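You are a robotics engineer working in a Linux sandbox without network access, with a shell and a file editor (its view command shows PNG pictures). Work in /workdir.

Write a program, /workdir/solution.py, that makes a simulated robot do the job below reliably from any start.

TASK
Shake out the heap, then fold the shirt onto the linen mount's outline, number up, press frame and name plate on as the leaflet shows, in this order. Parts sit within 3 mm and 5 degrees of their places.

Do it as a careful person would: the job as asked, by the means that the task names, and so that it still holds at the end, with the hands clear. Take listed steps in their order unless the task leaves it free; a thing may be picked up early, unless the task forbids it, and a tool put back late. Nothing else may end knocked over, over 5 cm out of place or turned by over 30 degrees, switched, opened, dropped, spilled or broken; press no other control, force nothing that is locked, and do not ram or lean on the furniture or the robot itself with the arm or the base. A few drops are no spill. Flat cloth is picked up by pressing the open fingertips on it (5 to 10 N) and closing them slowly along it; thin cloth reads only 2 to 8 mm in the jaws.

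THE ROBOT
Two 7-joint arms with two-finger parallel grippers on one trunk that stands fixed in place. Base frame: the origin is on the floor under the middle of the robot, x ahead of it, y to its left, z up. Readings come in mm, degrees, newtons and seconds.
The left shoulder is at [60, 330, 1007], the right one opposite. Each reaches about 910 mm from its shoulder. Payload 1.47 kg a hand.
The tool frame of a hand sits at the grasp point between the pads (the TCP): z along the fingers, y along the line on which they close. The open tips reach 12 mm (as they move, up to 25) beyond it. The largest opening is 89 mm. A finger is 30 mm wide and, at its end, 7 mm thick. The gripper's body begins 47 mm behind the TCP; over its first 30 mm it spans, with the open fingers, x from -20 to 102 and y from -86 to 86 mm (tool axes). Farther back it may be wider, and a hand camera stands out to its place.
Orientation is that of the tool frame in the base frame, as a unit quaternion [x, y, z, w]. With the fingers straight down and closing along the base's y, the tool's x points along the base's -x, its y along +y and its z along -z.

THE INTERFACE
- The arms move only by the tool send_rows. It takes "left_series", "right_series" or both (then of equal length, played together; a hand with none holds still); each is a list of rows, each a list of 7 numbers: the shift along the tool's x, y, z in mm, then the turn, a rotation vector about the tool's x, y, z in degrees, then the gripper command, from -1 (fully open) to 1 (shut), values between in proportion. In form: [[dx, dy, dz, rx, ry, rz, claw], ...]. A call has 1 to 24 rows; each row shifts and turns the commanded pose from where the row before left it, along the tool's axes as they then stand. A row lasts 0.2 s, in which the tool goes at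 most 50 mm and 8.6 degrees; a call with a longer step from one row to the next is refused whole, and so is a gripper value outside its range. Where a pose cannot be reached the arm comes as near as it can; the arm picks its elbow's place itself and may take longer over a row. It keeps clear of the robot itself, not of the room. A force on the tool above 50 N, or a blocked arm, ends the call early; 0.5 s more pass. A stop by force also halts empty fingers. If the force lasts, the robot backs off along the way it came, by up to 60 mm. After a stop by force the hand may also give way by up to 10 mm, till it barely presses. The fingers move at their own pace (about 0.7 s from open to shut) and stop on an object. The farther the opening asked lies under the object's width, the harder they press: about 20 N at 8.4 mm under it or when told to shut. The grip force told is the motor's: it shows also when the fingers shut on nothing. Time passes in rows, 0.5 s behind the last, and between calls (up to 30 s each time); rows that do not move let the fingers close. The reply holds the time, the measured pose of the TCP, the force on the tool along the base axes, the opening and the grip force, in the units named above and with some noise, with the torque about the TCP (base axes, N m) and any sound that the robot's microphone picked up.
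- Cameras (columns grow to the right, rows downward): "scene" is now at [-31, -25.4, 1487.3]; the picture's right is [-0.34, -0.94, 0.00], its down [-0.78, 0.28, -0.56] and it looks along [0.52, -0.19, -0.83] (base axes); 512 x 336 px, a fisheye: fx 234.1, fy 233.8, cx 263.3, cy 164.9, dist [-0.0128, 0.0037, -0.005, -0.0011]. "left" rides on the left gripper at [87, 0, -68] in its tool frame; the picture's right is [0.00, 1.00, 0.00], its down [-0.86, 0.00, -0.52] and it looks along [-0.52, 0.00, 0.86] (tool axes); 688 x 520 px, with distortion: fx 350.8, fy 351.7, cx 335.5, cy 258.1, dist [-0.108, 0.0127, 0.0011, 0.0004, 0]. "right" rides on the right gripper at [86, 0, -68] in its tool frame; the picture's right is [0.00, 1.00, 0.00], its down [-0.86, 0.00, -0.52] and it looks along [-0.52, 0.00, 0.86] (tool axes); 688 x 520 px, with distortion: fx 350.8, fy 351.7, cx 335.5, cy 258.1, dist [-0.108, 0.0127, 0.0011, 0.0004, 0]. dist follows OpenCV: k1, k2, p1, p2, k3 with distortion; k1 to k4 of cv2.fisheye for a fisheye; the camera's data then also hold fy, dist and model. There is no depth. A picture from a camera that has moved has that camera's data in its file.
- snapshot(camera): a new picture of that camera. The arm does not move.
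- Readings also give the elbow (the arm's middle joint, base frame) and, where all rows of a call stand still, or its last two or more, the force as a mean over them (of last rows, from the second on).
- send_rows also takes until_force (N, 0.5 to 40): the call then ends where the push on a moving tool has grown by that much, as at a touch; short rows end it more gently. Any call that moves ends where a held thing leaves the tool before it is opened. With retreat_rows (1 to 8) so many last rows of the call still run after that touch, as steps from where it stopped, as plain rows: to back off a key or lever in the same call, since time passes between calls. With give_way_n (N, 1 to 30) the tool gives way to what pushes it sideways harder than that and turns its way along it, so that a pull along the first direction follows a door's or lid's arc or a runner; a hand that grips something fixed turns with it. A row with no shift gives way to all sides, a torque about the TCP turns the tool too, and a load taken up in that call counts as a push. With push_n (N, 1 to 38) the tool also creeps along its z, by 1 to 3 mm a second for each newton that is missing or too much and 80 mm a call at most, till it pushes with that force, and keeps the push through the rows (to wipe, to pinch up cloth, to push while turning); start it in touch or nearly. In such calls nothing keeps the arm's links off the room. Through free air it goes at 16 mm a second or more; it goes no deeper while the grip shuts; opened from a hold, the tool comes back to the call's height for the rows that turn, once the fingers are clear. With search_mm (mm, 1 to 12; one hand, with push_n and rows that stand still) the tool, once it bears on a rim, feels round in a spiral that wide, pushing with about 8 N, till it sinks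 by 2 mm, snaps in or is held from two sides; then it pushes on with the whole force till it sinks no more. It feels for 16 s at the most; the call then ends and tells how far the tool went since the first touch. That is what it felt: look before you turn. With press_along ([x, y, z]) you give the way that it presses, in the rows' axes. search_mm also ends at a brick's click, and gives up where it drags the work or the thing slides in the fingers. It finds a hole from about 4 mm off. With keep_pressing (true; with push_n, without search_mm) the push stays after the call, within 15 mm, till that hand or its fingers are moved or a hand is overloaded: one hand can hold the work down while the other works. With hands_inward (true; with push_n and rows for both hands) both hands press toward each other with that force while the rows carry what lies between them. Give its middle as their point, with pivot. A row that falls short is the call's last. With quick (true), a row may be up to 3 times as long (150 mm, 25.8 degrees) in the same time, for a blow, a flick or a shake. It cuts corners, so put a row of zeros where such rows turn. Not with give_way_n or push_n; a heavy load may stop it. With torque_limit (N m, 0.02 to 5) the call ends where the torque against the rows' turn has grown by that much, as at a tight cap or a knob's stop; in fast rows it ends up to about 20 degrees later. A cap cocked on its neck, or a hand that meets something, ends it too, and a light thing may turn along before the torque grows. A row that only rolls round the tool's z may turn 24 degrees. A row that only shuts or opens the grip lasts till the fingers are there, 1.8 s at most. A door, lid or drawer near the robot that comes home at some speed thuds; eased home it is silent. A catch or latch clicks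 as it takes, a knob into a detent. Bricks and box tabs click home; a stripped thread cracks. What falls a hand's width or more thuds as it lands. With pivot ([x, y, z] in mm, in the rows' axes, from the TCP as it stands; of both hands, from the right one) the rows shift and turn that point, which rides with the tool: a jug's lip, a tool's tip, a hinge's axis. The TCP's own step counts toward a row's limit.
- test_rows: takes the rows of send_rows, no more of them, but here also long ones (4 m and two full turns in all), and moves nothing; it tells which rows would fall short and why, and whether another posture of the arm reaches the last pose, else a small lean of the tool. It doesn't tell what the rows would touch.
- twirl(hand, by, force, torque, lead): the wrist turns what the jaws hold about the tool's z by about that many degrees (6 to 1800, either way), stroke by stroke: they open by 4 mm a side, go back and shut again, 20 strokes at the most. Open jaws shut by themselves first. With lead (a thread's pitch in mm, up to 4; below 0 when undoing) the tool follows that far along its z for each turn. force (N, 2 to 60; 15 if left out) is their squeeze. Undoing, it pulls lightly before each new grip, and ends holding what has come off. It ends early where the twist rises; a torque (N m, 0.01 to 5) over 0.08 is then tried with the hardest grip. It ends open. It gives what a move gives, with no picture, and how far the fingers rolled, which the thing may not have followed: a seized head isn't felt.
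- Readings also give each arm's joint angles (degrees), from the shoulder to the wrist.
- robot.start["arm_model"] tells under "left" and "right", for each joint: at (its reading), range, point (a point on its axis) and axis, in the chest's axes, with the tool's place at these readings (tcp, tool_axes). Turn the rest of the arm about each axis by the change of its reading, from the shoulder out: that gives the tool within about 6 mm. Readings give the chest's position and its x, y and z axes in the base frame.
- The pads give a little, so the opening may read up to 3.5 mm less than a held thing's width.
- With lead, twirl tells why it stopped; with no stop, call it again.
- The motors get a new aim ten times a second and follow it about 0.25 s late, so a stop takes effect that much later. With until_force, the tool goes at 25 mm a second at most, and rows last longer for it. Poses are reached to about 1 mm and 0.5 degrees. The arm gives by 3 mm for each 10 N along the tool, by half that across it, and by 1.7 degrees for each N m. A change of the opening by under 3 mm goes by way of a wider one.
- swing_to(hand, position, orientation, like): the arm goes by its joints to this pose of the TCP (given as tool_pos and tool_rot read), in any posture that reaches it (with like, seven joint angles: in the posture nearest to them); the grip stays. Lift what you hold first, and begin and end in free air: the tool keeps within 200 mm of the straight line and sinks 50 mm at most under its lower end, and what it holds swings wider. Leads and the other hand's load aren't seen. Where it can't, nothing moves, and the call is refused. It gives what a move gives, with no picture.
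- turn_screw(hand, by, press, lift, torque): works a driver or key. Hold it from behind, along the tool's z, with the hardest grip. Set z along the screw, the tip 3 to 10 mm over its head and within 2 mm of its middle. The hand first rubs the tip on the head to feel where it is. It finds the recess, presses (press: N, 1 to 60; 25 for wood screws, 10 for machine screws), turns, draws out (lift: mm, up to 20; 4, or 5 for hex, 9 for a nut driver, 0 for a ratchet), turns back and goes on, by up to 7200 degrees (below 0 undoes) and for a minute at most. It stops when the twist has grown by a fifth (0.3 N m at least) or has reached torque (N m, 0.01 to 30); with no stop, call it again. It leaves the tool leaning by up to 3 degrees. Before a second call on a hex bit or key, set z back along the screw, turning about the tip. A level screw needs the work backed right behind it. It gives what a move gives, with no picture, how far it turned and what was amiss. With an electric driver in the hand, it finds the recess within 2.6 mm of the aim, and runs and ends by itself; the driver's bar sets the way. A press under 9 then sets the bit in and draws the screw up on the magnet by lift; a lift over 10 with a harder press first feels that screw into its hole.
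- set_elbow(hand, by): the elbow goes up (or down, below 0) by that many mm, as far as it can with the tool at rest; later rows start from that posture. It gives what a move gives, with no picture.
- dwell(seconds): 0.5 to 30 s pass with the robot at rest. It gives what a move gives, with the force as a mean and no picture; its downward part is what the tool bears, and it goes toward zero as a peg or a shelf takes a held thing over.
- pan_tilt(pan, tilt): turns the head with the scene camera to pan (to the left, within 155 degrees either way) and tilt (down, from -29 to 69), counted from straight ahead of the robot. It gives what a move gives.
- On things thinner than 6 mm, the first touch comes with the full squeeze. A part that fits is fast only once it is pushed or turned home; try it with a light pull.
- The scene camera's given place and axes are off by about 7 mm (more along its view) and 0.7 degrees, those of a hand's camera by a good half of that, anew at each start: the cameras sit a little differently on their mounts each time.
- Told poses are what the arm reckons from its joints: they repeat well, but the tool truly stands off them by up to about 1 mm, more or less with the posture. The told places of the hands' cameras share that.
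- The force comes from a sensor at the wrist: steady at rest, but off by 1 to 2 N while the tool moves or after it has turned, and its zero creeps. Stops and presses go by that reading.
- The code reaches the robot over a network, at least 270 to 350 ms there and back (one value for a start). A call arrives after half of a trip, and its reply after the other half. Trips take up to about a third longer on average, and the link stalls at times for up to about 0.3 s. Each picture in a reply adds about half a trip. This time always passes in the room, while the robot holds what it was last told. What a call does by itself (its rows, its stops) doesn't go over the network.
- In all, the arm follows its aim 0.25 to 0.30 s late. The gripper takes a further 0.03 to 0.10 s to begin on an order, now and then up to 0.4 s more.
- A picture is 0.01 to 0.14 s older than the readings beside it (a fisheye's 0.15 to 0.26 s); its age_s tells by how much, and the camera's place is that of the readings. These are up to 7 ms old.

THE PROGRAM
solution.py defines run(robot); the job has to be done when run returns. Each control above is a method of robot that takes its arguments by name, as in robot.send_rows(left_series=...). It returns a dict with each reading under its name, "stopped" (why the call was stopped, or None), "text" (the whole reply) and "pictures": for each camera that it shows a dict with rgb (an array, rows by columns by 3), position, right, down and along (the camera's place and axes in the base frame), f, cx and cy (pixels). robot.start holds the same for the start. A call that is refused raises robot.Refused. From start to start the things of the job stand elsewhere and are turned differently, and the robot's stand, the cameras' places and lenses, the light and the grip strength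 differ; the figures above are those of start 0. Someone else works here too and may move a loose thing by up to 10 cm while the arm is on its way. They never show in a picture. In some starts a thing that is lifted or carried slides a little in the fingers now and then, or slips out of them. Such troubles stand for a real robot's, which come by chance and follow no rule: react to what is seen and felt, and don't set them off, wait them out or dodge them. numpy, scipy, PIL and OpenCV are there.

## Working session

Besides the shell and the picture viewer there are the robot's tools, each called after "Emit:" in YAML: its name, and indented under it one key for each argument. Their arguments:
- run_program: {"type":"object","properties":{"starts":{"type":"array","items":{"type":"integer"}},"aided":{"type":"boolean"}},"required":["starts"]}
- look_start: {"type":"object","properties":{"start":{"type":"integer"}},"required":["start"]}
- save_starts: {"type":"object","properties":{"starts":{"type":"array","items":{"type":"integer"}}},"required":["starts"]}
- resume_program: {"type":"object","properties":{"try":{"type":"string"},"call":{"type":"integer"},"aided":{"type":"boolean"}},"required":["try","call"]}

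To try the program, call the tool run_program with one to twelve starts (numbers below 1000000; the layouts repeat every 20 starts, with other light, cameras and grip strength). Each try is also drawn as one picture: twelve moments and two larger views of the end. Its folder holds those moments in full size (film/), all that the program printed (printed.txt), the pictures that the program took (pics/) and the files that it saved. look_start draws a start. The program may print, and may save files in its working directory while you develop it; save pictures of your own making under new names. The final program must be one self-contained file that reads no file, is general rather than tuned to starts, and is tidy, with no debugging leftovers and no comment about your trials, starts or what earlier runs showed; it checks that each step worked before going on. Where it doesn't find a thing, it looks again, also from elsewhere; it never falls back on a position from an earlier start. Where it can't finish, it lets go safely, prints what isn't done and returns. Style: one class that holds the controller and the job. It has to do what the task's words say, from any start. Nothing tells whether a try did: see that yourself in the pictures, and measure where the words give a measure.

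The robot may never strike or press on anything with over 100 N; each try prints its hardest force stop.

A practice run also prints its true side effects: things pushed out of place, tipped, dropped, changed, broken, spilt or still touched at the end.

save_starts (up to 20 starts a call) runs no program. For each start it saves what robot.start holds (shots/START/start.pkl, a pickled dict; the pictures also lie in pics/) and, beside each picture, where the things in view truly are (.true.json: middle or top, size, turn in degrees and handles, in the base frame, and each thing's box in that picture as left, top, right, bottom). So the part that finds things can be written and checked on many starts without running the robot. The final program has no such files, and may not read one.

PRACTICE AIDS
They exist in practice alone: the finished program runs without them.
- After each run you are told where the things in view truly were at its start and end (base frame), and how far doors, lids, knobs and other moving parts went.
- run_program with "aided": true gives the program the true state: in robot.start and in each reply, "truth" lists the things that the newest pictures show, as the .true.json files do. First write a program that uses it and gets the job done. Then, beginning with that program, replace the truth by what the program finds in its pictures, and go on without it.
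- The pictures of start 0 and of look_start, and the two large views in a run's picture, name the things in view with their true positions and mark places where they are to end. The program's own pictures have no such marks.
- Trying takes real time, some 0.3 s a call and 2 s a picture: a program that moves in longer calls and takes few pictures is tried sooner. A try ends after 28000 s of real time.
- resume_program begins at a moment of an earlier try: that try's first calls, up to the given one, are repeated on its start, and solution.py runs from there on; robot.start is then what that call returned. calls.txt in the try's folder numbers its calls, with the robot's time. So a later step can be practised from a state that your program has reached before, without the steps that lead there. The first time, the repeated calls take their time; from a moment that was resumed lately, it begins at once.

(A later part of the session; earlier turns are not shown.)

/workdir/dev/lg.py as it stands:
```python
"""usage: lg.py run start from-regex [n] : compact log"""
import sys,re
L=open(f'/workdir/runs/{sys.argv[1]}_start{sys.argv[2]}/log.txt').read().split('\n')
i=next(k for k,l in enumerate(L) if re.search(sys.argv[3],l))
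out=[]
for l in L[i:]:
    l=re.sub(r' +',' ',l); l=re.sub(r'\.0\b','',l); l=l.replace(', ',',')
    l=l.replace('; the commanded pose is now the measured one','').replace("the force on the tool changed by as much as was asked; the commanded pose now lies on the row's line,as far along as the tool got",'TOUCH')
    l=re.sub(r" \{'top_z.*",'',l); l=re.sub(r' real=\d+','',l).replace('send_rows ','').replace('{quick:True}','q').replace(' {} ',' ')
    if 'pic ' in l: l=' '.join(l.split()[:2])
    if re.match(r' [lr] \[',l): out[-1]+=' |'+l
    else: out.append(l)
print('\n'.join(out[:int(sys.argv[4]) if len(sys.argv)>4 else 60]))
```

```bash
cd /workdir && cat src/c_control.py && cat src/b_plate.py
```

```text
class ShirtFramer:
    """Drives the two arms through the whole job."""

    def __init__(self, robot):
        self.robot = robot
        self.reading = robot.start
        self.aim, self.sent = {}, {}
        self.queue, self.busy = [], set()
        self.offset = {camera: np.zeros(6) for camera in (*HANDS, "scene")}
        self.grip_turn = {}
        self.clicks = 0                     # catches heard to snap, less those heard to pop
        self.framed = self.cramped = False
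        self.table = TABLE
        self.lane = 0.0
        self.mount = self.frame = self.plate = None
        self.rim = BOARD_TOP + FRAME_HEIGHT
        self.aim.update(self.resting(HANDS))
        self.halt()

    def require(self, fact, complaint):
        if not fact:
            raise Mishap(complaint)

    def found(self, thing, complaint):
        if thing is None:
            raise Mishap(complaint)
        return thing

    # ---- Moving

    def call(self, control, **arguments):
        try:
            self.reading = getattr(self.robot, control)(**arguments)
        except self.robot.Refused as refusal:
            raise Mishap(str(refusal)) from refusal
        self.listen(self.reading)

    def listen(self, reply):
        sounds = reply["text"].partition("heard:")[2].partition("\n")[0]
        self.clicks += sounds.count("snap") - sounds.count("pop")

    def measured(self, hand):
        return np.array(self.reading[hand + "_tool_pos"]), Rotation.from_quat(self.reading[hand + "_tool_rot"]).as_matrix()

    def holds(self, hand, least=1.2):
        return self.aim[hand].gap == 0 and self.reading[hand + "_finger_gap"] > least

    def plan(self, goals, speed=45.0, rows=1):
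        """Queues a straight move of the hands in goals; speed is in mm a row."""
        for hand, goal in goals.items():
            now = self.aim[hand]
            swivel = np.linalg.norm(np.subtract(goal[1:4], now[1:4]))
            rows = max(rows, np.linalg.norm(goal.place - now.place) / speed, swivel / max(7.0, speed / 6))
        rows = int(np.ceil(rows - 1e-6)) if goals else 0
        for k in range(1, rows + 1):
            self.queue.append(self.aim | {hand: between(self.aim[hand], goal, k / rows) for hand, goal in goals.items()})
        self.aim.update(goals)
        self.busy.update(goals)

    def row(self, hand, pose):
        place, axes = self.sent[hand]
        self.sent[hand] = pose.place, axes_of(pose)
        twist = Rotation.from_matrix(axes.T @ self.sent[hand][1]).as_rotvec(degrees=True)
        return [float(v) for v in (*(pose.place - place) @ axes, *twist, np.clip(1 - pose.gap / 44.5, -1, 1))]

    def play(self, **options):
        """Runs the queued moves, and tells whether a touch that was asked for ended them."""
        steps, hands = self.queue, sorted(self.busy)
        self.queue, self.busy = [], set()
        for first in range(0, len(steps), 24):
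            series = {hand + "_series": [self.row(hand, step[hand]) for step in steps[first:first + 24]] for hand in hands}
            rows = np.array(list(series.values()))
            shift, twist = np.linalg.norm(rows[..., :3], axis=-1), np.linalg.norm(rows[..., 3:6], axis=-1)
            quick = {"quick": True} if shift.max() > 49.9 or twist.max() > 8.55 else {}
            self.call("send_rows", **series, **quick, **options)
            stopped = self.reading["stopped"]
            astray = max(np.linalg.norm(self.measured(hand)[0] - self.sent[hand][0]) for hand in hands)
            at_rest = shift[:, -1].max() < 13 and twist[:, -1].max() < 3
            if stopped or options or at_rest or "short by" in self.reading["text"]:
                self.sent.update({hand: self.measured(hand) for hand in hands})
            if stopped or options or astray > 25:
                for hand in hands:
                    self.take_up_pose(hand)
            if stopped and "as much as was asked" in stopped:
                return True
            if (stopped and "search_mm" not in options) or (astray > 25 and not options):
                raise Mishap(stopped or "a place was out of reach")
        return False

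    def move(self, goals, speed=45.0, rows=1, **options):
        self.plan(goals, speed, rows)
        return self.play(**options)

    def take_up_pose(self, hand):
        """Goes on from where the hand really is."""
        place, axes = self.sent[hand] = self.measured(hand)
        heading, lean, roll = Rotation.from_matrix(axes * [1, -1, -1]).as_euler("ZYX", degrees=True)
        aim = self.aim[hand]
        self.aim[hand] = Pose(place, aim.heading + wrapped(heading - aim.heading), lean, -roll, aim.gap)

    def shifted(self, hands, by=0.0, **changes):
        return {hand: moved(self.aim[hand], by, **changes) for hand in hands}

    def tips(self, hand):
        return self.aim[hand].place + TIP * axes_of(self.aim[hand])[:, 2]

    def ground(self, xy):
        """The height of what stands on the table at these points."""
        height = PAD_TOP * (beyond(self.mount, PAD.size, xy) < 0) + (LINEN_TOP - PAD_TOP) * (beyond(self.mount, MOUNT.size, xy) < 0)
        return self.table + np.where(beyond(self.frame, FRAME.size, xy) < 0, self.rim, height)

    def reach(self, hand, tips, heading=None, tilt=(0.0, 0.0), gap=None, level=False):
        """The pose with the fingertips at tips, as near the wished angles as the arm's reach and the frame allow.

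        tilt is how far the wrist is to lean toward the base's x and y; level keeps both fingertips equally high.
        """
        heading = 90.0 * SIDE[hand] if heading is None else heading
        most_roll = 0 if level else 45
        swivels, leans, rolls = grid((-75, -55, -most_roll), (76, 56, most_roll + 1), 5.0).reshape(-1, 3).T
        axes = fingers_down(heading + swivels, leans, rolls)
        along = axes[..., 2]
        places = tips - TIP * along
        arm = places - WRIST * along - SHOULDER[hand]
        span = np.linalg.norm(arm, axis=-1)
        body = places[:, None] + np.einsum("nij,kj->nki", axes, BODY)
        clash = np.minimum(10 - beyond(self.frame, FRAME.size, body[..., :2]), self.table + self.rim + 10 - body[..., 2])
        off_tilt = np.degrees(np.arccos(np.clip(-along @ unit([*np.tan(np.radians(tilt)), 1]), -1, 1)))
        cost = (off_tilt + np.abs(swivels) + np.abs(span - np.clip(span, *EASY_REACH))
                + 3 * np.maximum(np.abs(heading + swivels - heading_of(arm)) - 145, 0) + 20 * np.maximum(clash.max(1), 0))
        best = cost.argmin()
        return Pose(places[best], heading + swivels[best], leans[best], rolls[best], self.aim[hand].gap if gap is None else gap)

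    def lift_off(self, hands, rise):
        """Queues a move straight up that keeps the hands' angles as far as their reach allows."""
        poses = {}
        for hand in hands:
            along = axes_of(self.aim[hand])[:, 2]
            poses[hand] = self.reach(hand, self.tips(hand) + rise * Z, self.aim[hand].heading,
                                     np.degrees(np.arctan(along[:2] / along[2])))
        self.plan(poses, 55)

    def resting(self, hands):
        """Poses beside the work, out of the cameras' way."""
        return {hand: Pose(np.array([400.0, 400.0 * SIDE[hand] + self.lane / 2, self.table + 380]), 90.0 * SIDE[hand], 0.0, 0.0, 89.0)
                for hand in hands}

    def swing(self, hand, pose):
        """Brings a free arm to a pose by its joints, with the elbow up and so clear of the walls."""
        outward = heading_of(pose.place - WRIST * axes_of(pose)[:, 2] - SHOULDER[hand])
        posture = [-SIDE[hand] * outward, -20, 0, 110, 0, 90, SIDE[hand] * wrapped(pose.heading - outward)]
        self.play()
        place, axes = self.measured(hand)
        if np.linalg.norm(place - pose.place) > 3 or np.abs(axes - axes_of(pose)).max() > 0.03:
            with suppress(Mishap):
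                self.call("swing_to", hand=hand, position=pose.place.tolist(), like=[float(q) for q in posture],
                          orientation=Rotation.from_matrix(axes_of(pose)).as_quat().tolist())
                self.aim[hand] = pose._replace(gap=self.aim[hand].gap)
            self.take_up_pose(hand)
        if np.linalg.norm(self.aim[hand].place - pose.place) > 3 or self.aim[hand].gap != pose.gap:
            self.move({hand: pose}, 90, rows=2)

    def park(self, hands=HANDS):
        """Runs what is queued and takes the hands up and out of the way."""
        low = [hand for hand in hands if self.aim[hand].place[2] < self.table + 170]
        with suppress(Mishap):
            if low:
                self.lift_off(low, self.table + 190 - min(self.aim[hand].place[2] for hand in low))
            self.play()
        for hand, pose in self.resting(hands).items():
            with suppress(Mishap):
                self.swing(hand, pose)

    def halt(self):
        """Forgets the queued moves."""
        self.queue, self.busy = [], set()
        for hand in HANDS:
            self.take_up_pose(hand)
            self.aim[hand] = self.aim[hand]._replace(gap=0.0 if self.reading[hand + "_finger_force"] > 5 else 45.0)

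    # ---- Looking

    def look(self, camera):
        reply = self.robot.snapshot(camera=camera)
        self.listen(reply)
        picture = reply["pictures"][camera]
        u, _, v = np.linalg.svd(np.array([picture[axis] for axis in ("right", "down", "along")]))
        view = dict(picture, rgb=np.asarray(picture["rgb"], np.float32), told_place=np.array(picture["position"]), told_axes=u @ v)
        return corrected(view, self.offset[camera])

    def look_down(self, hand, xy, height, heading=0.0):
        """A picture from a hand's camera straight above xy, with the other hand at rest."""
        pose = Pose(at(xy, self.table + height) - fingers_down(heading, -18.0) @ CAMERA, heading, -18.0, 0.0, 89.0)
        self.park([OTHER[hand]])
        self.swing(hand, pose)
        return self.look(hand)

    def locate(self, shape, top, places, hand=None):
        """Looks down at these places in turn till a shape shows; gives its pose and the height of its top."""
        for xy in places:
            for _ in range(3):
                xy = np.clip(xy[:2], (330, -620), (500, 450))
                view = self.look_down(hand or ("left" if xy[1] > -240 else "right"), xy, top + 400)
                found = find_rectangle(view, shape, self.table + top, xy, 140)
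                if found is None:
                    break
                if np.linalg.norm(np.clip(found[0][:2], (330, -620), (500, 450)) - xy) < 35:
                    return found[0], found[2] - self.table
                xy = found[0]
        raise Mishap(f"the {shape.name} is not found")

    def calibrate(self, hand, shape, top, places):
        """Finds a shape, and from turned views of it how the hand's camera sits."""
        self.offset[hand] = np.zeros(6)
        pose, z = self.locate(shape, top, places, hand)[0], self.table + top
        outward, sights = heading_of(pose[:2] - SHOULDER[hand][:2]), []
        for swivel, height in ((0, 420), (65, 350), (130, 390)):
            view = self.look_down(hand, pose, top + height, outward + swivel * SIDE[hand])
            found = find_rectangle(view, shape, z, pose, 24)
            if found is None:
                raise Mishap(f"the {shape.name} is not clearly seen")
            sights.append((view, found[1]))
        pose, offset, agreement = fit_camera(sights, shape, z, pose)
        if agreement < 0.7:
            raise Mishap(f"the views of the {shape.name} do not agree")
        self.offset[hand] = offset
        return pose

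    def check_mount(self):
        """Makes sure that the mount is still where it was."""
        with suppress(Mishap):
            pose = self.locate(PAD, PAD_TOP, [self.mount + (0, away, 0) for away in (0, 120, -120)], "left")[0]
            if np.abs(pose - self.mount).max() > 2.5:
                self.mount = pose

    def survey(self):
        """Finds the mount, the frame and the free lane between them, and calibrates the hands' cameras."""
        self.park()
        self.call("pan_tilt", pan=-8, tilt=52)
        self.mount = self.calibrate("left", MOUNT, LINEN_TOP, [(400, y) for y in (250, 100, 400)])
        self.frame = self.calibrate("right", FRAME, self.rim, [(410, self.mount[1] - away) for away in (690, 560, 820)])
        self.plate = np.array([*placed(self.frame, (-FRAME.size[0] / 2 - 28, 0)), self.frame[2]])
        pad = self.mount[1] - PAD.size[1] / 2
        wall = placed(self.frame, np.multiply(FRAME.size, [(0.5, 0.5), (-0.5, 0.5)]))[:, 1].max()
        self.lane = max((pad + wall) / 2, min(wall + 235, pad - 170))


# ---- The name plate and its holes

def brass_patches(colours, scale, glare=1.0):
    """Labels the patches that are yellower, or by glare brighter, than what is around; scale is pixels a millimetre."""
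    colours = cv2.GaussianBlur(np.nan_to_num(colours), (0, 0), 0.5 * scale)
    around = cv2.medianBlur(colours.astype(np.uint8), 50 * scale + 1).astype(np.float32)
    shine = np.maximum(np.log((colours[..., 0] + 8) / (around[..., 0] + 8)), 0) * (blueness(colours) < -0.03)
    brass = PLATE.colour(colours) - np.maximum(PLATE.colour(around), 0.12) + glare * shine > 0.22
    return ndimage.label(cv2.morphologyEx(brass.astype(np.uint8), cv2.MORPH_CLOSE, disc(scale)))[0]


def find_brass(view, z, near, radius):
    """The pose of the name plate near that place, however it lies, or None."""
    points = grid(np.subtract(near[:2], radius + 45), np.add(near[:2], radius + 45), 0.5)
    colours, found, best = sample(view, at(points, z)), None, 0.75
    for glare in (1.0, 0.0):
        labels = brass_patches(colours, 2, glare)
        for label in np.flatnonzero(np.bincount(labels.ravel())[1:] > 1000) + 1:
            patch, shades = points[labels == label], colours[labels == label]
            golden = np.nanpercentile(-blueness(shades), 95) + np.nanmedian(shades[:, 0]) / 500
            pose = np.array([0, 0, wrapped(heading_of(np.linalg.eigh(np.cov(patch.T))[1][:, 0]), 180)])
            low, high = np.percentile(local(pose, patch), (2, 98), axis=0)
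            if high[0] - low[0] < 22 and 52 < high[1] - low[1] < 74 and golden > best:
                found, best = np.array([*placed(pose, (low + high) / 2), pose[2]]), golden
        if found is not None:
            break
    return found


def plate_roll(view, z, pose):
    """How far the name plate has rolled toward its x: 0 on its pins, 38 aslant, 90 on an edge, 180 on its face."""
    q = grid((-30, -40), (30, 40), 0.25)
    colours, across, along = sample(view, at(placed(pose, q), z)), q[:, 0, 0], np.abs(q[0, :, 1])
    labels = brass_patches(colours, 4)
    brass = labels == 1 + np.bincount(labels[np.abs(across) < 8].ravel(), minlength=2)[1:].argmax()
    body = across[brass[:, along < 17].mean(1) > 0.5]
    if len(body) == 0:
        raise Mishap("the name plate is not clearly seen")
    across = across - body.mean()
    if np.ptp(body) < 11:
        return -90 * np.sign(across @ brass[:, np.abs(along - PIN_SPAN / 2) < 2].sum(1))
    shade = np.log(np.nan_to_num(colours[..., 0]) + 8)
    letters = (shade - ndimage.median_filter(shade, (1, 21)))[:, along < 17].std(1) * (np.abs(across) < 6.5)
    if letters.max() < 0.07:
        return 180
    line = across[letters > 0.45 * letters.max()] - 0.35
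    off_middle, shrunk = (line.min() + line.max()) / 2, 4.5 - np.ptp(line)
    return 38 * np.sign(off_middle) if abs(off_middle) + shrunk > 1.7 else 0


def find_holes(view, z, seat):
    """The pose of the two holes in the frame's rail, near seat, or None."""
    q = grid((-14, -38), (14, 38), 0.25)
    shade = np.log(np.nan_to_num(sample(view, at(placed(seat, q), z)), nan=255).sum(-1) + 10)
    dark = cv2.GaussianBlur(shade, (0, 0), 16) - cv2.GaussianBlur(shade, (0, 0), 5)
    near = [np.where(np.abs(q - (0, sign * PIN_SPAN / 2)).max(-1) < 6, dark, 0) for sign in (1, -1)]
    first, second = (placed(seat, q.reshape(-1, 2)[scores.argmax()]) for scores in near)
    if min(scores.max() for scores in near) < 0.35 or abs(np.linalg.norm(first - second) - PIN_SPAN) > 2.5:
        return None
    return np.array([*(first + second) / 2, heading_of(first - second) - 90])
```

```bash
cd /workdir && python3 dev/lg.py 018 101 "> fit_plate" 260 | cut -c1-220
```

```text
 > fit_plate() 
 > pick_plate() 
 > find_plate() 
 #240 swing_to 0 {hand:left} t=639.2 | l [400,346,1120] h0 l-18 r0 e[81.9,97.9,-22] F[-0.2,-0.2,-0.1] g88.8/0 q[-4,-26,1,116,0,89,87] el[-19,324,1294]
 #241 swing_to 0 {hand:right} t=641.6 | r [301,-457,959] h-90 l0 r0 e[-98.7,-1.9,-160.8] F[1.1,-0.4,-0.3] g88.4/0 q[-48,-29,24,142,0,79,141] el[9,-242,1287]
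pic p242_find_plate_r
 true glazed box frame [380,249,796] 0 0 [760,832]
 true name plate [240,-470,757] 0 0 [751,763]
 true box frame board [383,-471,748] 0 0 [740,757]
 true linen mount [380,249,759] 0 0 [752,767]
 < find_plate = 751
 #243 swing_to 0 {hand:right} t=644.9 | r [400,-455,1120] h-168 l-18 r-0 e[99.6,2.4,160.7] F[-0.1,-0.2,0.2] g88.4/0 q[-22,-22,1,113,0,88,69] el[6,-307,1299]
 > see_plate(right,751) 
 #244 swing_to 0 {hand:right} t=650.2 | r [239,-512,940] h-90 l-0 r-0 e[-161.3,-57,-180.2] F[0.8,0,0.3] g88.4/0 q[-28,-22,-29,141,7,83,-145] el[-13,-321,1295]
 #245 2 t=651.8 | r [238,-513,940] h90 l-30 r0 e[-0.1,-0.5,-0.2] F[0.7,0.1,0.2] g59.7/0 q[-28,-22,-29,141,7,83,-145] el[-13,-321,1296]
 #246 5 t=653.7 | r [238,-512,840] h90 l-30 r0 e[-0.5,0,-0.1] F[0.6,-0.2,0.3] g59.7/0 q[-25,-10,-33,149,12,65,-154] el[40,-353,1303]
pic p247_see_plate_r
 true glazed box frame [380,249,796] 0 0 [760,832]
 true name plate [240,-470,757] 0 0 [751,763]
 true box frame board [383,-471,748] 0 0 [740,757]
 true linen mount [380,249,759] 0 0 [752,767]
 < see_plate = 0
 > grip_plate(right,([237.4,-469.7,799.7],89.6,-30,0,34),16,(6,1.2,1.2,3.6,5.2)) 
 #248 4 t=656.1 | r [237,-469,799] h90 l-30 r0 e[-0.2,0.8,-0.5] F[0.4,0,0.2] g34/0 q[-23,-10,-31,158,15,56,-154] el[45,-353,1303]
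 #249 15 {until_force:2.5} t=658.6 | r [238,-470,780] h90 l-30 r0 e[0.4,0.1,25.1] F[0.1,-0.3,0.6] g34/0 q[-22,-5,-32,158,19,52,-158] el[68,-363,1303]
 TEXT stopped in row 8 (right hand): TOUCH
 #250 10 t=662.3 | r [239,-470,787] h89 l-30 r-0 e[0.8,0,1] F[2.1,0.9,2.7] g15.8/27 q[-22,-6,-32,158,18,53,-157] el[60,-360,1303]
 < pick_plate = (right,751)
 > carry_plate(right,751,[243.6,246.5,0.4]) 
 #251 4 t=664 | r [236,-469,797] h89 l-30 r-0 e[-1.4,0.5,-1.1] F[0.3,0.1,-0.8] g15.8/27 q[-23,-9,-32,158,16,55,-155] el[48,-355,1303]
 #252 19 t=669.4 | r [336,15,796] h90 l-30 r0 e[2,-1.6,-2.1] F[-0.2,-0.2,-0.5] g15.8/27 q[32,8,18,144,74,17,-110] el[129,-267,1290]
 #253 10 t=672.3 | r [286,201,874] h90 l-30 r0 e[2.5,-0.7,-2.7] F[0.4,0.2,-0.2] g15.8/27 q[46,15,21,126,29,15,-52] el[134,-227,1276]
 > seat_plate(right,[243.6,246.5,0.4]) 
 > aim_plate(right,[243.6,246.5,0.4]) 
 #254 4 t=674 | r [287,200,874] h90 l-30 r0 e[2.8,-1.3,-2.9] F[-0.1,0,-0.7] g15.8/27 q[46,16,21,126,29,15,-52] el[134,-227,1276]
pic p255_aim_plate_r
 true glazed box frame [380,249,796] 0 0 [760,832]
 true name plate [288,200,845] 0 2 [838,851]
 true linen mount [380,249,759] 0 0 [752,767]
 < aim_plate = [238.9,250.7,0.7]
 #256 9 t=678.5 | r [238,252,871] h91 l-30 r0 e[-0.8,1.2,0.2] F[0.5,-0.1,-1] g15.8/27 q[56,20,17,120,20,12,-38] el[129,-198,1265]
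 #257 10 {until_force:2} t=680.4 | r [239,251,867] h91 l-30 r0 e[0.4,0.2,10.2] F[0.1,0.3,0.4] g15.8/27 q[57,21,16,120,19,12,-37] el[130,-196,1264]
 TEXT stopped in row 5 (right hand): TOUCH
 #258 3 {push_n:6,press_along:(-0.5,0,0.9),search_mm:4} t=687.1 | r [241,249,861] h90 l-30 r-0 e[1.6,-2.3,-5.7] F[1.2,0.3,0.9] g15.8/27 q[56,21,17,121,19,11,-38] el[132,-195,1263]
 TEXT the right tool went since the first touch: [1.3,-2.6,-5.6] | heard: snap | stopped in row 3 (right hand): it sank and bears again,or is held from two sides
 #259 5 t=689.1 | r [241,249,877] h91 l-30 r0 e[-0.2,0.2,0] F[0.2,0.1,0] g30.4/0 q[56,19,17,121,18,14,-37] el[127,-203,1268]
 > see_plate(right,826) 
 #260 4 t=690.8 | r [244,205,914] h90 l-30 r0 e[-0.4,-0.1,-0.4] F[0.3,0,0.1] g59.7/0 q[50,8,20,128,25,18,-43] el[104,-249,1290]
pic p261_see_plate_r
 true glazed box frame [380,249,796] 0 0 [760,832]
 true name plate [242,248,832] 0 0 [827,838]
 true linen mount [380,249,759] 0 0 [752,767]
 < see_plate = 0
REQUIRE FAILED the name plate is not at its place
 ! fit_plate: the name plate is not at its place
 > set_down() 
 > open_up((left,right)) 
 #262 5 t=693.8 | l [400,345,1120] h90 l0 r0 e[0,0.3,-0.1] F[-0.4,0.3,0.3] g45.5/0 q[-4,-26,1,116,0,89,87] el[-19,324,1294] | r [244,205,970] h90 l-30 r-0 e[0.5,-0.4,0.4] F[0.5,-0.2,-0.2] g44.6/0 q[50,2,20,124,22,27,-39]
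 #263 2 t=695.1 | l [400,345,1120] h90 l0 r0 e[-0.1,0.2,0.3] F[-0.3,-0.1,-0.1] g88.8/0 q[-4,-26,1,116,0,89,87] el[-19,324,1294]
 #264 swing_to 0 {hand:right} t=698.4 | r [400,-456,1120] h90 l-30 r-0 e[156.4,-660.8,150.3] F[0.2,0.3,0] g44.6/0 q[-20,-21,0,113,0,88,70] el[5,-311,1299]
 #265 2 t=699.7 | r [400,-454,1120] h-90 l0 r0 e[0,1.1,-0.3] F[-0.2,-0.2,-0.3] g88.8/0 q[-20,-22,0,113,0,88,70] el[5,-310,1299]
 > fit_plate() 
 > pick_plate() 
 > find_plate() 
 #266 swing_to 0 {hand:left} t=701.8 | l [253,189,1040] h90 l0 r0 e[-146.8,-156.5,-80.3] F[-0.1,-0.3,0.3] g88.8/0 q[21,-37,18,135,-1,94,140] el[-72,363,1272]
pic p267_find_plate_l
 true glazed box frame [380,249,796] 0 0 [760,832]
 true name plate [242,248,832] 0 0 [827,838]
 true linen mount [380,249,759] 0 0 [752,767]
 true box frame board [380,-471,748] 0 0 [740,757]
 < find_plate = 832
 #268 swing_to 0 {hand:left} t=704.8 | l [400,345,1120] h105 l-18 r0 e[147,156.1,80] F[-0.2,-0.1,0.4] g88.8/0 q[-3,-26,0,116,0,89,87] el[-19,325,1294]
 > see_plate(right,832) 
 #269 swing_to 0 {hand:right} t=708 | r [242,206,1020] h-90 l0 r0 e[-157.7,659.8,-99.6] F[0.2,0.1,0] g88.4/0 q[61,-1,7,120,20,34,-36] el[77,-285,1301]
 #270 2 t=709.8 | r [244,207,1021] h91 l-30 r0 e[0.5,0.4,0.6] F[0.1,-0.1,0] g59.7/0 q[61,-1,7,120,20,35,-36] el[77,-285,1301]
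 #271 5 t=711.7 | r [244,206,920] h91 l-30 r0 e[1.1,-0.3,-0.3] F[0.2,0,0.1] g59.7/0 q[61,7,10,127,27,19,-45] el[95,-248,1291]
pic p272_see_plate_r
 true glazed box frame [380,249,796] 0 0 [760,832]
 true name plate [242,248,832] 0 0 [827,838]
 true linen mount [380,249,759] 0 0 [752,767]
 < see_plate = 0
 > grip_plate(right,([237.6,248.3,880.7],90.1,-30,0,34),16,(6,1.2,1.2,3.6,5.2)) 
 #273 4 t=714 | r [238,247,880] h90 l-30 r0 e[0.3,-0.9,-0.4] F[0.8,-0.1,0] g34/0 q[66,18,7,120,28,15,-43] el[111,-200,1270]
 #274 15 {until_force:2.5} t=717.3 | r [237,248,850] h90 l-30 r0 e[-0.3,-0.1,13.8] F[-0.2,-0.3,0.3] g34/0 q[64,22,10,121,30,10,-46] el[120,-185,1260]
 TEXT stopped in row 12 (right hand): TOUCH
 #275 10 t=721.3 | r [241,248,855] h90 l-30 r-0 e[3.4,-0.3,-0.2] F[4.6,-0.2,-0.2] g18.2/26 q[64,21,9,121,29,11,-45] el[119,-188,1262]
 #276 10 t=725 | r [240,248,857] h90 l-30 r-0 e[2.9,0,0.5] F[6.5,1.6,-0.3] g18.2/27 q[65,21,9,121,29,11,-45] el[118,-188,1262]
 #277 10 t=728.5 | r [237,247,858] h90 l-30 r-0 e[-0.5,-0.9,-0.1] F[7.4,-0.6,0.4] g18.2/27 q[65,20,9,121,29,12,-44] el[117,-190,1263]
 #278 10 t=732.3 | r [236,249,862] h90 l-30 r-0 e[-1.1,1,0.1] F[4.9,-0.3,0] g15.8/27 q[64,20,10,121,29,12,-45] el[118,-191,1264]
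 < pick_plate = (right,832)
 > carry_plate(right,832,[243.6,246.5,0.4]) 
 #279 4 t=734 | r [232,248,873] h90 l-30 r-0 e[-5.1,0.3,-0.3] F[0.4,-0.2,-0.9] g15.8/27 q[66,19,8,121,27,14,-42] el[112,-197,1268]
 TEXT heard: pop
 #280 4 t=735.8 | r [284,201,876] h90 l-30 r0 e[0.3,-0.7,-0.8] F[0.5,-0.4,-0.7] g15.8/27 q[55,14,12,125,35,16,-56] el[121,-223,1278]
 > seat_plate(right,[243.6,246.5,0.4]) 
 > aim_plate(right,[243.6,246.5,0.4]) 
 #281 4 t=737.5 | r [284,201,876] h90 l-30 r0 e[0.4,-0.7,-0.6] F[0.2,-0.1,-0.6] g15.8/27 q[55,14,12,125,35,16,-56] el[122,-223,1278]
pic p282_aim_plate_r
 true glazed box frame [374,247,796] 1 0 [760,832]
 true name plate [286,200,847] 1 0 [841,853]
 true linen mount [374,247,759] 1 0 [752,767]
 ! aim_plate: the frame's holes are not seen
 ! seat_plate: the frame's holes are not seen
 ! fit_plate: the frame's holes are not seen
 > set_down() 
 #283 22 {until_force:5} t=740.6 | r [284,202,856] h90 l-30 r-0 e[0,0.6,109.4] F[-0.5,-0.1,0.4] g15.8/28 q[54,17,14,125,37,13,-59] el[130,-213,1272]
 TEXT stopped in row 5 (right hand): TOUCH
 > open_up((left,right)) 
 #284 7 t=744 | l [400,345,1120] h90 l0 r-0 e[0,0,0] F[-0.4,-0.1,0.3] g45.2/0 q[-3,-26,0,116,0,89,87] el[-19,325,1294] | r [284,201,970] h90 l-30 r-0 e[0.2,-0.3,0.3] F[-0.5,0.1,-0.1] g44.9/0 q[55,5,10,121,25,29,-45] el[9
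 #285 2 t=745.2 | l [400,345,1120] h90 l0 r0 e[0.1,0.2,-0.1] F[-0.6,0,0.3] g88.8/0 q[-3,-26,0,116,0,89,87] el[-19,325,1294]
 #286 swing_to 0 {hand:right} t=748.7 | r [400,-455,1121] h90 l-30 r-0 e[115.2,-657.1,150.6] F[-0.4,0.2,0.2] g44.9/0 q[-21,-21,1,113,0,89,70] el[6,-308,1299]
 #287 2 t=750 | r [401,-454,1120] h-90 l0 r0 e[1.2,0.9,-0.4] F[-0.3,0.4,0] g88.8/0 q[-21,-22,1,113,1,88,70] el[5,-308,1299]
 > fit_plate() 
 > pick_plate() 
 > find_plate() 
 #288 swing_to 0 {hand:left} t=752.1 | l [260,187,1040] h90 l0 r0 e[-140,-158.5,-79.5] F[0.4,0.1,0] g88.8/0 q[21,-35,18,134,-1,94,140] el[-64,361,1276]
pic p289_find_plate_l
 true glazed box frame [374,247,796] 1 0 [760,832]
 true name plate [286,200,826] 1 0 [821,832]
 true linen mount [374,247,759] 1 0 [752,767]
 true box frame board [380,-471,748] 0 0 [740,757]
 < find_plate = 821
 #290 swing_to 0 {hand:left} t=755.1 | l [400,346,1121] h106 l-18 r-0 e[140.2,158.7,80.3] F[-0.4,-0.1,-0.2] g88.8/0 q[-3,-25,0,116,0,90,87] el[-18,325,1294]
 > see_plate(right,821) 
 #291 swing_to 0 {hand:right} t=758.6 | r [286,160,1010] h-90 l0 r0 e[-115.1,613.5,-110] F[-0.2,0.5,0.2] g88.8/0 q[10,-7,50,124,33,38,-52] el[52,-291,1302]
 #292 2 t=759.8 | r [285,158,1010] h91 l-30 r0 e[-0.8,-0.5,-0.2] F[-0.1,0.2,-0.1] g59.7/0 q[10,-7,50,124,34,38,-53] el[50,-291,1302]
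 #293 5 t=761.7 | r [286,159,909] h91 l-30 r0 e[0.3,0.4,-0.3] F[0,0.2,0.2] g59.7/0 q[13,6,51,132,28,18,-52] el[115,-275,1294]
pic p294_see_plate_r
 true glazed box frame [374,247,796] 1 0 [760,832]
 true name plate [286,200,826] 1 0 [821,832]
 true linen mount [374,247,759] 1 0 [752,767]
 < see_plate = 0
 > grip_plate(right,([281,199.8,869.7],90.6,-30,0,34),16,(6,1.2,1.2,3.6,5.2)) 
 #295 4 t=764 | r [281,199,870] h91 l-30 r0 e[0.3,-0.4,0.6] F[0.4,0.3,0] g34/0 q[26,18,40,128,10,11,-38] el[163,-241,1272]
 #296 15 {until_force:2.5} t=766.7 | r [281,199,849] h91 l-30 r0 e[0.1,-0.4,24.6] F[0.2,0,0.9] g34/0 q[28,21,38,128,9,8,-38] el[173,-233,1265]
 TEXT stopped in row 9 (right hand): TOUCH
 #297 10 t=770.3 | r [281,200,856] h90 l-30 r-0 e[0.3,0.2,1.1] F[-0.2,-0.6,3] g16.5/26 q[28,20,38,128,9,9,-38] el[169,-235,1267]
 < pick_plate = (right,821)
 > carry_plate(right,821,[243.6,246.5,0.4]) 
 #298 4 t=772 | r [281,199,867] h90 l-30 r-0 e[-0.5,-0.3,-0.7] F[0,-0.2,-0.6] g16.5/27 q[27,19,40,128,10,11,-38] el[164,-240,1271]
 #299 2 t=773.3 | r [283,202,876] h90 l-30 r0 e[-0.4,0,-1] F[0.1,-0.2,-0.6] g16.5/27 q[26,18,40,127,10,12,-38] el[161,-242,1273]
 > seat_plate(right,[243.6,246.5,0.4]) 
 > aim_plate(right,[243.6,246.5,0.4]) 
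 #300 4 t=775 | r [285,202,878] h90 l-30 r0 e[0.9,0.5,0.9] F[0.1,-0.3,-0.5] g16.5/27 q[26,18,40,127,10,13,-38] el[161,-242,1273]
pic p301_aim_plate_r
 true glazed box frame [374,247,796] 1 0 [760,832]
 true name plate [287,203,847] 0 9 [840,854]
 true linen mount [374,247,759] 1 0 [752,767]
 ! aim_plate: the frame's holes are not seen
 ! seat_plate: the frame's holes are not seen
 ! fit_plate: the frame's holes are not seen
 > set_down() 
 #302 22 {until_force:5} t=778.1 | r [285,202,857] h91 l-30 r0 e[0.2,-0.1,109] F[0.1,-0.3,0.6] g16.5/27 q[28,21,38,127,8,10,-37] el[171,-234,1266]
 TEXT stopped in row 5 (right hand): TOUCH
 > open_up((left,right)) 
 #303 7 t=781.2 | l [400,345,1120] h90 l-0 r-0 e[0,-0.1,0] F[-0.4,0.4,0.2] g44.6/0 q[-3,-25,0,116,0,89,88] el[-18,325,1294] | r [284,201,970] h91 l-30 r0 e[-0.7,-0.9,0.4] F[-0.2,0.2,0.4] g45.2/0 q[20,7,46,121,17,28,-40] 
 #304 2 t=782.5 | l [400,345,1120] h90 l0 r0 e[0.1,-0.1,0.1] F[-0.5,0.2,-0.1] g88.8/0 q[-3,-25,0,116,0,89,88] el[-18,325,1294]
 #305 swing_to 0 {hand:right} t=785.9 | r [400,-455,1120] h91 l-30 r0 e[115,-657.4,149.5] F[0.1,0.2,-0.4] g45.2/0 q[-22,-22,2,113,1,88,69] el[7,-306,1299]
 #306 2 t=787.1 | r [400,-455,1121] h-90 l0 r0 e[0.1,-0.1,0.9] F[-0.3,-0.2,-0.2] g88.8/0 q[-22,-21,2,113,1,88,69] el[7,-306,1299]
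 > fit_plate() 
 > pick_plate() 
 > find_plate() 
 #307 swing_to 0 {hand:left} t=789.2 | l [259,187,1040] h90 l0 r0 e[-140.8,-157.8,-80] F[0.2,0.2,0.2] g88.8/0 q[21,-35,18,134,-1,94,140] el[-66,361,1275]
pic p308_find_plate_l
 true glazed box frame [374,247,796] 1 0 [760,832]
 true name plate [284,203,826] 0 38 [816,835]
 true linen mount [374,247,759] 1 0 [752,767]
 true box frame board [380,-471,748] 0 0 [740,757]
 < find_plate = 821
 #309 swing_to 0 {hand:left} t=792.3 | l [400,346,1120] h106 l-18 r0 e[140.9,158.5,79.6] F[-0.7,-0.2,-0.1] g88.8/0 q[-3,-26,0,116,0,89,87] el[-18,325,1294]
 > see_plate(right,821) 
 #310 swing_to 0 {hand:right} t=795.7 | r [282,162,1009] h-90 l0 r0 e[-118.3,616.8,-111.6] F[0.1,0,0] g88.8/0 q[10,-7,51,124,33,38,-51] el[50,-291,1302]
 #311 2 t=797 | r [282,162,1010] h90 l-30 r0 e[0.2,0,0.8] F[0.1,0,-0.2] g60.4/0 q[10,-7,51,124,33,38,-51] el[49,-291,1302]
 #312 5 t=798.8 | r [281,162,909] h90 l-30 r0 e[-0.4,0.5,-0.8] F[0,0,-0.3] g60.4/0 q[13,7,52,133,25,18,-49] el[116,-275,1294]
pic p313_see_plate_r
 true glazed box frame [374,247,796] 1 0 [760,832]
 true name plate [284,203,826] 0 38 [816,835]
 true linen mount [374,247,759] 1 0 [752,767]
 < see_plate = -38
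 > shift_plate(right,821,-38) 
 #314 1 t=800.6 | r [281,162,930] h90 l-30 r0 e[-0.4,-0.3,0.1] F[0.1,-0.3,-0.4] g60.4/0 q[11,3,53,131,29,22,-51] el[99,-280,1298]
 #315 swing_to 0 {hand:right} t=804 | r [400,-455,1120] h90 l-30 r0 e[118.5,-617.3,190.3] F[-0.2,0.4,-0.1] g60.4/0 q[-23,-21,2,113,1,88,69] el[7,-305,1299]
 #316 2 t=805.3 | r [400,-454,1120] h-90 l0 r0 e[0.1,0.5,0.2] F[-0.2,0.4,-0.1] g88.8/0 q[-23,-21,2,113,1,88,69] el[7,-305,1299]
 #317 swing_to 0 {hand:left} t=807.8 | l [285,202,996] h90 l0 r-0 e[-115.3,-143.3,-123.5] F[0,0,-0.3] g88.8/0 q[0,-24,19,133,13,95,12] el[-13,313,1295]
 #318 2 t=809.1 | l [285,202,996] h-1 l25 r0 e[0,-0.3,0] F[0.2,0,-0.3] g75.9/0 q[0,-24,18,133,14,95,12] el[-13,313,1295]
 > grip_plate(left,([284.9,202.4,866],-1.1,25,0,76),68,(3)) 
 #319 9 t=811.8 | l [285,202,866] h-1 l25 r0 e[-0.2,0.1,-0.3] F[0.1,0,-0.2] g75.9/0 q[0,-14,22,147,14,70,11] el[38,311,1303]
 #320 15 {until_force:2.5} t=814.6 | l [285,202,842] h-1 l25 r0 e[0.4,-0.2,21.3] F[-0.2,-0.6,0.5] g75.9/0 q[0,-10,22,149,14,66,12] el[55,310,1304]
 TEXT stopped in row 10 (left hand): TOUCH
 #321 10 t=817.8 | l [286,203,846] h-1 l25 r0 e[0.6,0.9,0.8] F[0,-0.5,-0.1] g66/27 q[0,-11,22,148,14,66,12] el[52,311,1304]
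 #322 16 t=821.9 | l [440,-7,802] h0 l25 r0 e[0.4,-0.3,-0.3] F[-0.1,-0.2,-0.7] g66/26 q[15,37,24,97,1,69,38] el[261,252,1212]
 #323 17 {until_force:2.5} t=825.6 | l [440,-7,765] h0 l25 r0 e[-0.1,-0.6,13.3] F[-0.7,0.2,-0.1] g66/27 q[16,41,23,97,0,65,37] el[273,247,1198]
 TEXT stopped in row 14 (left hand): TOUCH
 #324 12 t=829.1 | l [440,-7,930] h0 l25 r0 e[-0.3,0.5,0.3] F[-0.5,0.4,-0.3] g79.5/0 q[15,27,26,89,4,86,39] el[225,263,1245]
 #325 swing_to 0 {hand:left} t=832 | l [400,344,1120] h0 l25 r0 e[-39.5,351.2,189.8] F[-0.2,0.1,0.2] g79.5/0 q[-4,-26,1,116,0,89,87] el[-19,324,1294]
 #326 2 t=833.3 | l [401,346,1120] h90 l0 r0 e[0.8,0.6,-0.2] F[0.3,0.4,0.8] g88.4/0 q[-4,-26,1,116,0,89,87] el[-19,324,1294]
 > find_plate() 
 #327 swing_to 0 {hand:right} t=835.9 | r [440,55,959] h-90 l0 r0 e[39.7,509.7,-161.1] F[-0.1,0.1,-0.2] g88.8/0 q[57,26,-8,83,-8,85,140] el[162,-187,1248]
pic p328_find_plate_r
 true glazed box frame [374,247,796] 1 0 [760,832]
 true name plate [439,-7,745] 1 38 [736,755]
 true linen mount [374,247,759] 1 0 [752,767]
 < find_plate = 751
 #329 swing_to 0 {hand:right} t=839.4 | r [400,-455,1120] h-90 l-18 r-0 e[-40.1,-510.7,161] F[-0.2,0.3,-0.5] g88.8/0 q[-21,-21,1,113,0,88,70] el[6,-308,1299]
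 > see_plate(right,751) 
 #330 swing_to 0 {hand:right} t=843.7 | r [437,-48,940] h-90 l-0 r0 e[37.2,407,-180.2] F[-0.3,0,-0.4] g88.8/0 q[3,-6,24,133,42,47,-92] el[77,-308,1303]
 #331 2 t=845 | r [437,-49,940] h91 l-30 r0 e[0.3,0,0.1] F[0,0,0.1] g59.7/0 q[3,-6,23,133,42,47,-93] el[78,-308,1303]
 #332 5 t=846.9 | r [436,-49,839] h91 l-30 r0 e[-0.4,-0.1,-0.3] F[0.1,0,0] g59.7/0 q[5,7,25,138,50,31,-104] el[140,-300,1292]
pic p333_see_plate_r
 true glazed box frame [374,247,796] 1 0 [760,832]
 true name plate [439,-7,745] 1 38 [736,755]
 true linen mount [374,247,759] 1 0 [752,767]
 true box frame board [380,-471,748] 0 0 [740,757]
 < see_plate = -38
 > shift_plate(right,751,-38) 
 #334 2 t=848.9 | r [437,-49,930] h91 l-30 r0 e[0.2,-0.3,-0.1] F[-0.3,0.2,0.3] g59.7/0 q[4,-5,23,134,43,45,-94] el[82,-308,1303]
 #335 swing_to 0 {hand:right} t=853.1 | r [400,-455,1120] h91 l-30 r0 e[-36.6,-406,190.3] F[-0.5,0.1,-0.3] g59.7/0 q[-23,-21,2,113,1,89,69] el[7,-305,1299]
 #336 2 t=854.4 | r [400,-456,1120] h-90 l0 r0 e[-0.1,-0.8,0.2] F[-0.2,0.2,-0.4] g88.4/0 q[-23,-21,2,113,1,89,69] el[8,-305,1299]
 #337 swing_to 0 {hand:right} t=857.6 | r [425,-6,926] h-90 l0 r0 e[25.1,449.2,-194.1] F[0,0,-0.3] g88.4/0 q[76,-3,-30,132,-25,39,62] el[93,-306,1302]
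 #338 2 t=858.9 | r [425,-8,926] h1 l-20 r0 e[-0,-0.8,0.1] F[-0.1,0.1,0] g75.6/0 q[75,-3,-30,132,-25,39,62] el[93,-307,1302]
 > grip_plate(right,([425.3,-7.2,796],1.3,-20,0,76),68,(3)) 
 #339 9 t=861.6 | r [426,-7,796] h1 l-20 r0 e[0.2,-0.1,-0.2] F[-0.3,-0.1,-0.2] g75.6/0 q[76,16,-32,137,-19,16,62] el[118,-215,1275]
 #340 15 {until_force:2.5} t=865.2 | r [426,-8,761] h1 l-20 r0 e[0.5,-0.3,9.9] F[-0.3,-0.2,0.4] g75.9/0 q[74,23,-30,137,-17,10,63] el[129,-189,1260]
 TEXT stopped in row 14 (right hand): TOUCH
 #341 10 t=868.5 | r [425,-7,764] h1 l-20 r-0 e[-0.4,0.5,0.2] F[-0.2,-0.2,-0.2] g66/27 q[74,22,-30,137,-17,11,63] el[127,-191,1261]
 #342 10 t=872.1 | r [440,-6,801] h0 l22 r0 e[-0.2,-0.1,-1.4] F[-0.5,0.4,-0.7] g66/27 q[43,32,-9,101,18,67,24] el[211,-201,1229]
 #343 17 {until_force:2.5} t=875.6 | r [440,-7,768] h0 l22 r0 e[0.3,-1,16.2] F[-0.1,-0.4,0] g66/26 q[42,35,-8,102,19,64,23] el[221,-193,1217]
 TEXT stopped in row 13 (right hand): TOUCH
 #344 12 t=879.3 | r [439,-7,931] h-0 l20 r0 e[-0.5,0.3,0.7] F[0,-0.3,0.1] g79.5/0 q[43,20,-9,96,14,81,30] el[174,-235,1265]
 #345 swing_to 0 {hand:right} t=881.7 | r [400,-456,1120] h-0 l20 r0 e[-39.9,-448.5,189.2] F[0,-0.2,0] g79.5/0 q[-22,-22,1,113,0,88,69] el[6,-308,1299]
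 #346 2 t=883.8 | r [400,-454,1120] h-90 l0 r0 e[0.1,0.5,0.1] F[0.2,-0.4,0.1] g88.4/0 q[-22,-21,1,113,0,88,70] el[6,-308,1299]
 > find_plate() 
 #347 swing_to 0 {hand:right} t=886.5 | r [440,55,960] h-90 l0 r0 e[39.4,509.6,-160.3] F[0.3,-0.4,0.4] g88.4/0 q[57,26,-8,83,-8,85,140] el[161,-188,1248]
pic p348_find_plate_r
 true glazed box frame [374,247,796] 1 0 [760,832]
 true name plate [437,-9,746] -1 0 [740,751]
 true linen mount [374,247,759] 1 0 [752,767]
 < find_plate = 751
 #349 swing_to 0 {hand:right} t=890 | r [400,-456,1120] h-90 l-18 r-0 e[-39.7,-510.9,160.3] F[0.1,-0.3,0.7] g88.4/0 q[-22,-21,1,113,0,88,70] el[7,-308,1299]
 > see_plate(right,751) 
 #350 swing_to 0 {hand:right} t=894.2 | r [436,-50,940] h-90 l0 r0 e[36,405.9,-180.3] F[0.2,-0.3,0.4] g88.4/0 q[-3,-7,30,134,44,46,-92] el[70,-304,1303]
 #351 2 t=895.5 | r [436,-50,940] h90 l-30 r0 e[0.2,-0.2,0] F[0.1,-0.8,0.6] g60.1/0 q[-3,-7,30,134,44,46,-92] el[71,-304,1303]
 #352 5 t=897.4 | r [436,-50,839] h90 l-30 r0 e[-0,0.1,-0.6] F[0.6,-0.2,0.1] g60.1/0 q[-1,7,32,138,50,29,-103] el[140,-304,1292]
pic p353_see_plate_r
 true glazed box frame [374,247,796] 1 0 [760,832]
 true name plate [437,-9,746] -1 0 [740,751]
 true linen mount [374,247,759] 1 0 [752,767]
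 true box frame board [380,-471,748] 0 0 [740,757]
 < see_plate = 0
 > grip_plate(right,([433.5,-7.9,799.7],89.4,-30,0,34),16,(6,1.2,1.2,3.6,5.2)) 
 #354 4 t=899.8 | r [434,-7,800] h89 l-30 r0 e[0.8,0.7,0.4] F[0.3,-0.6,0.3] g33.7/0 q[4,18,33,135,50,19,-101] el[188,-293,1273]
 #355 15 {until_force:2.5} t=903 | r [434,-8,769] h89 l-30 r0 e[0.9,-0.3,14.4] F[-0.2,-0.1,-0.2] g33.7/0 q[3,24,34,134,52,14,-106] el[215,-291,1258]
 TEXT stopped in row 12 (right hand): TOUCH
 #356 10 t=906.9 | r [434,-8,775] h90 l-30 r0 e[-0.4,0.5,0.3] F[-0.3,0,-0.1] g0/22 q[3,22,34,134,52,15,-105] el[209,-292,1262]
 ! grip_plate: the fingers missed the name plate
 ! pick_plate: the fingers missed the name plate
 ! fit_plate: the fingers missed the name plate
 > set_down() 
 > open_up((left,right)) 
 #357 9 t=911.1 | l [399,346,1120] h90 l-0 r0 e[-0.9,1.2,0.3] F[-0.2,0.1,0.3] g44.9/0 q[-4,-26,1,117,0,89,87] el[-20,324,1294] | r [435,-8,970] h90 l-30 r0 e[0.8,-0.2,-0.4] F[-0.1,0,-0.2] g44.9/0 q[1,-6,30,129,40,47,-83]
```

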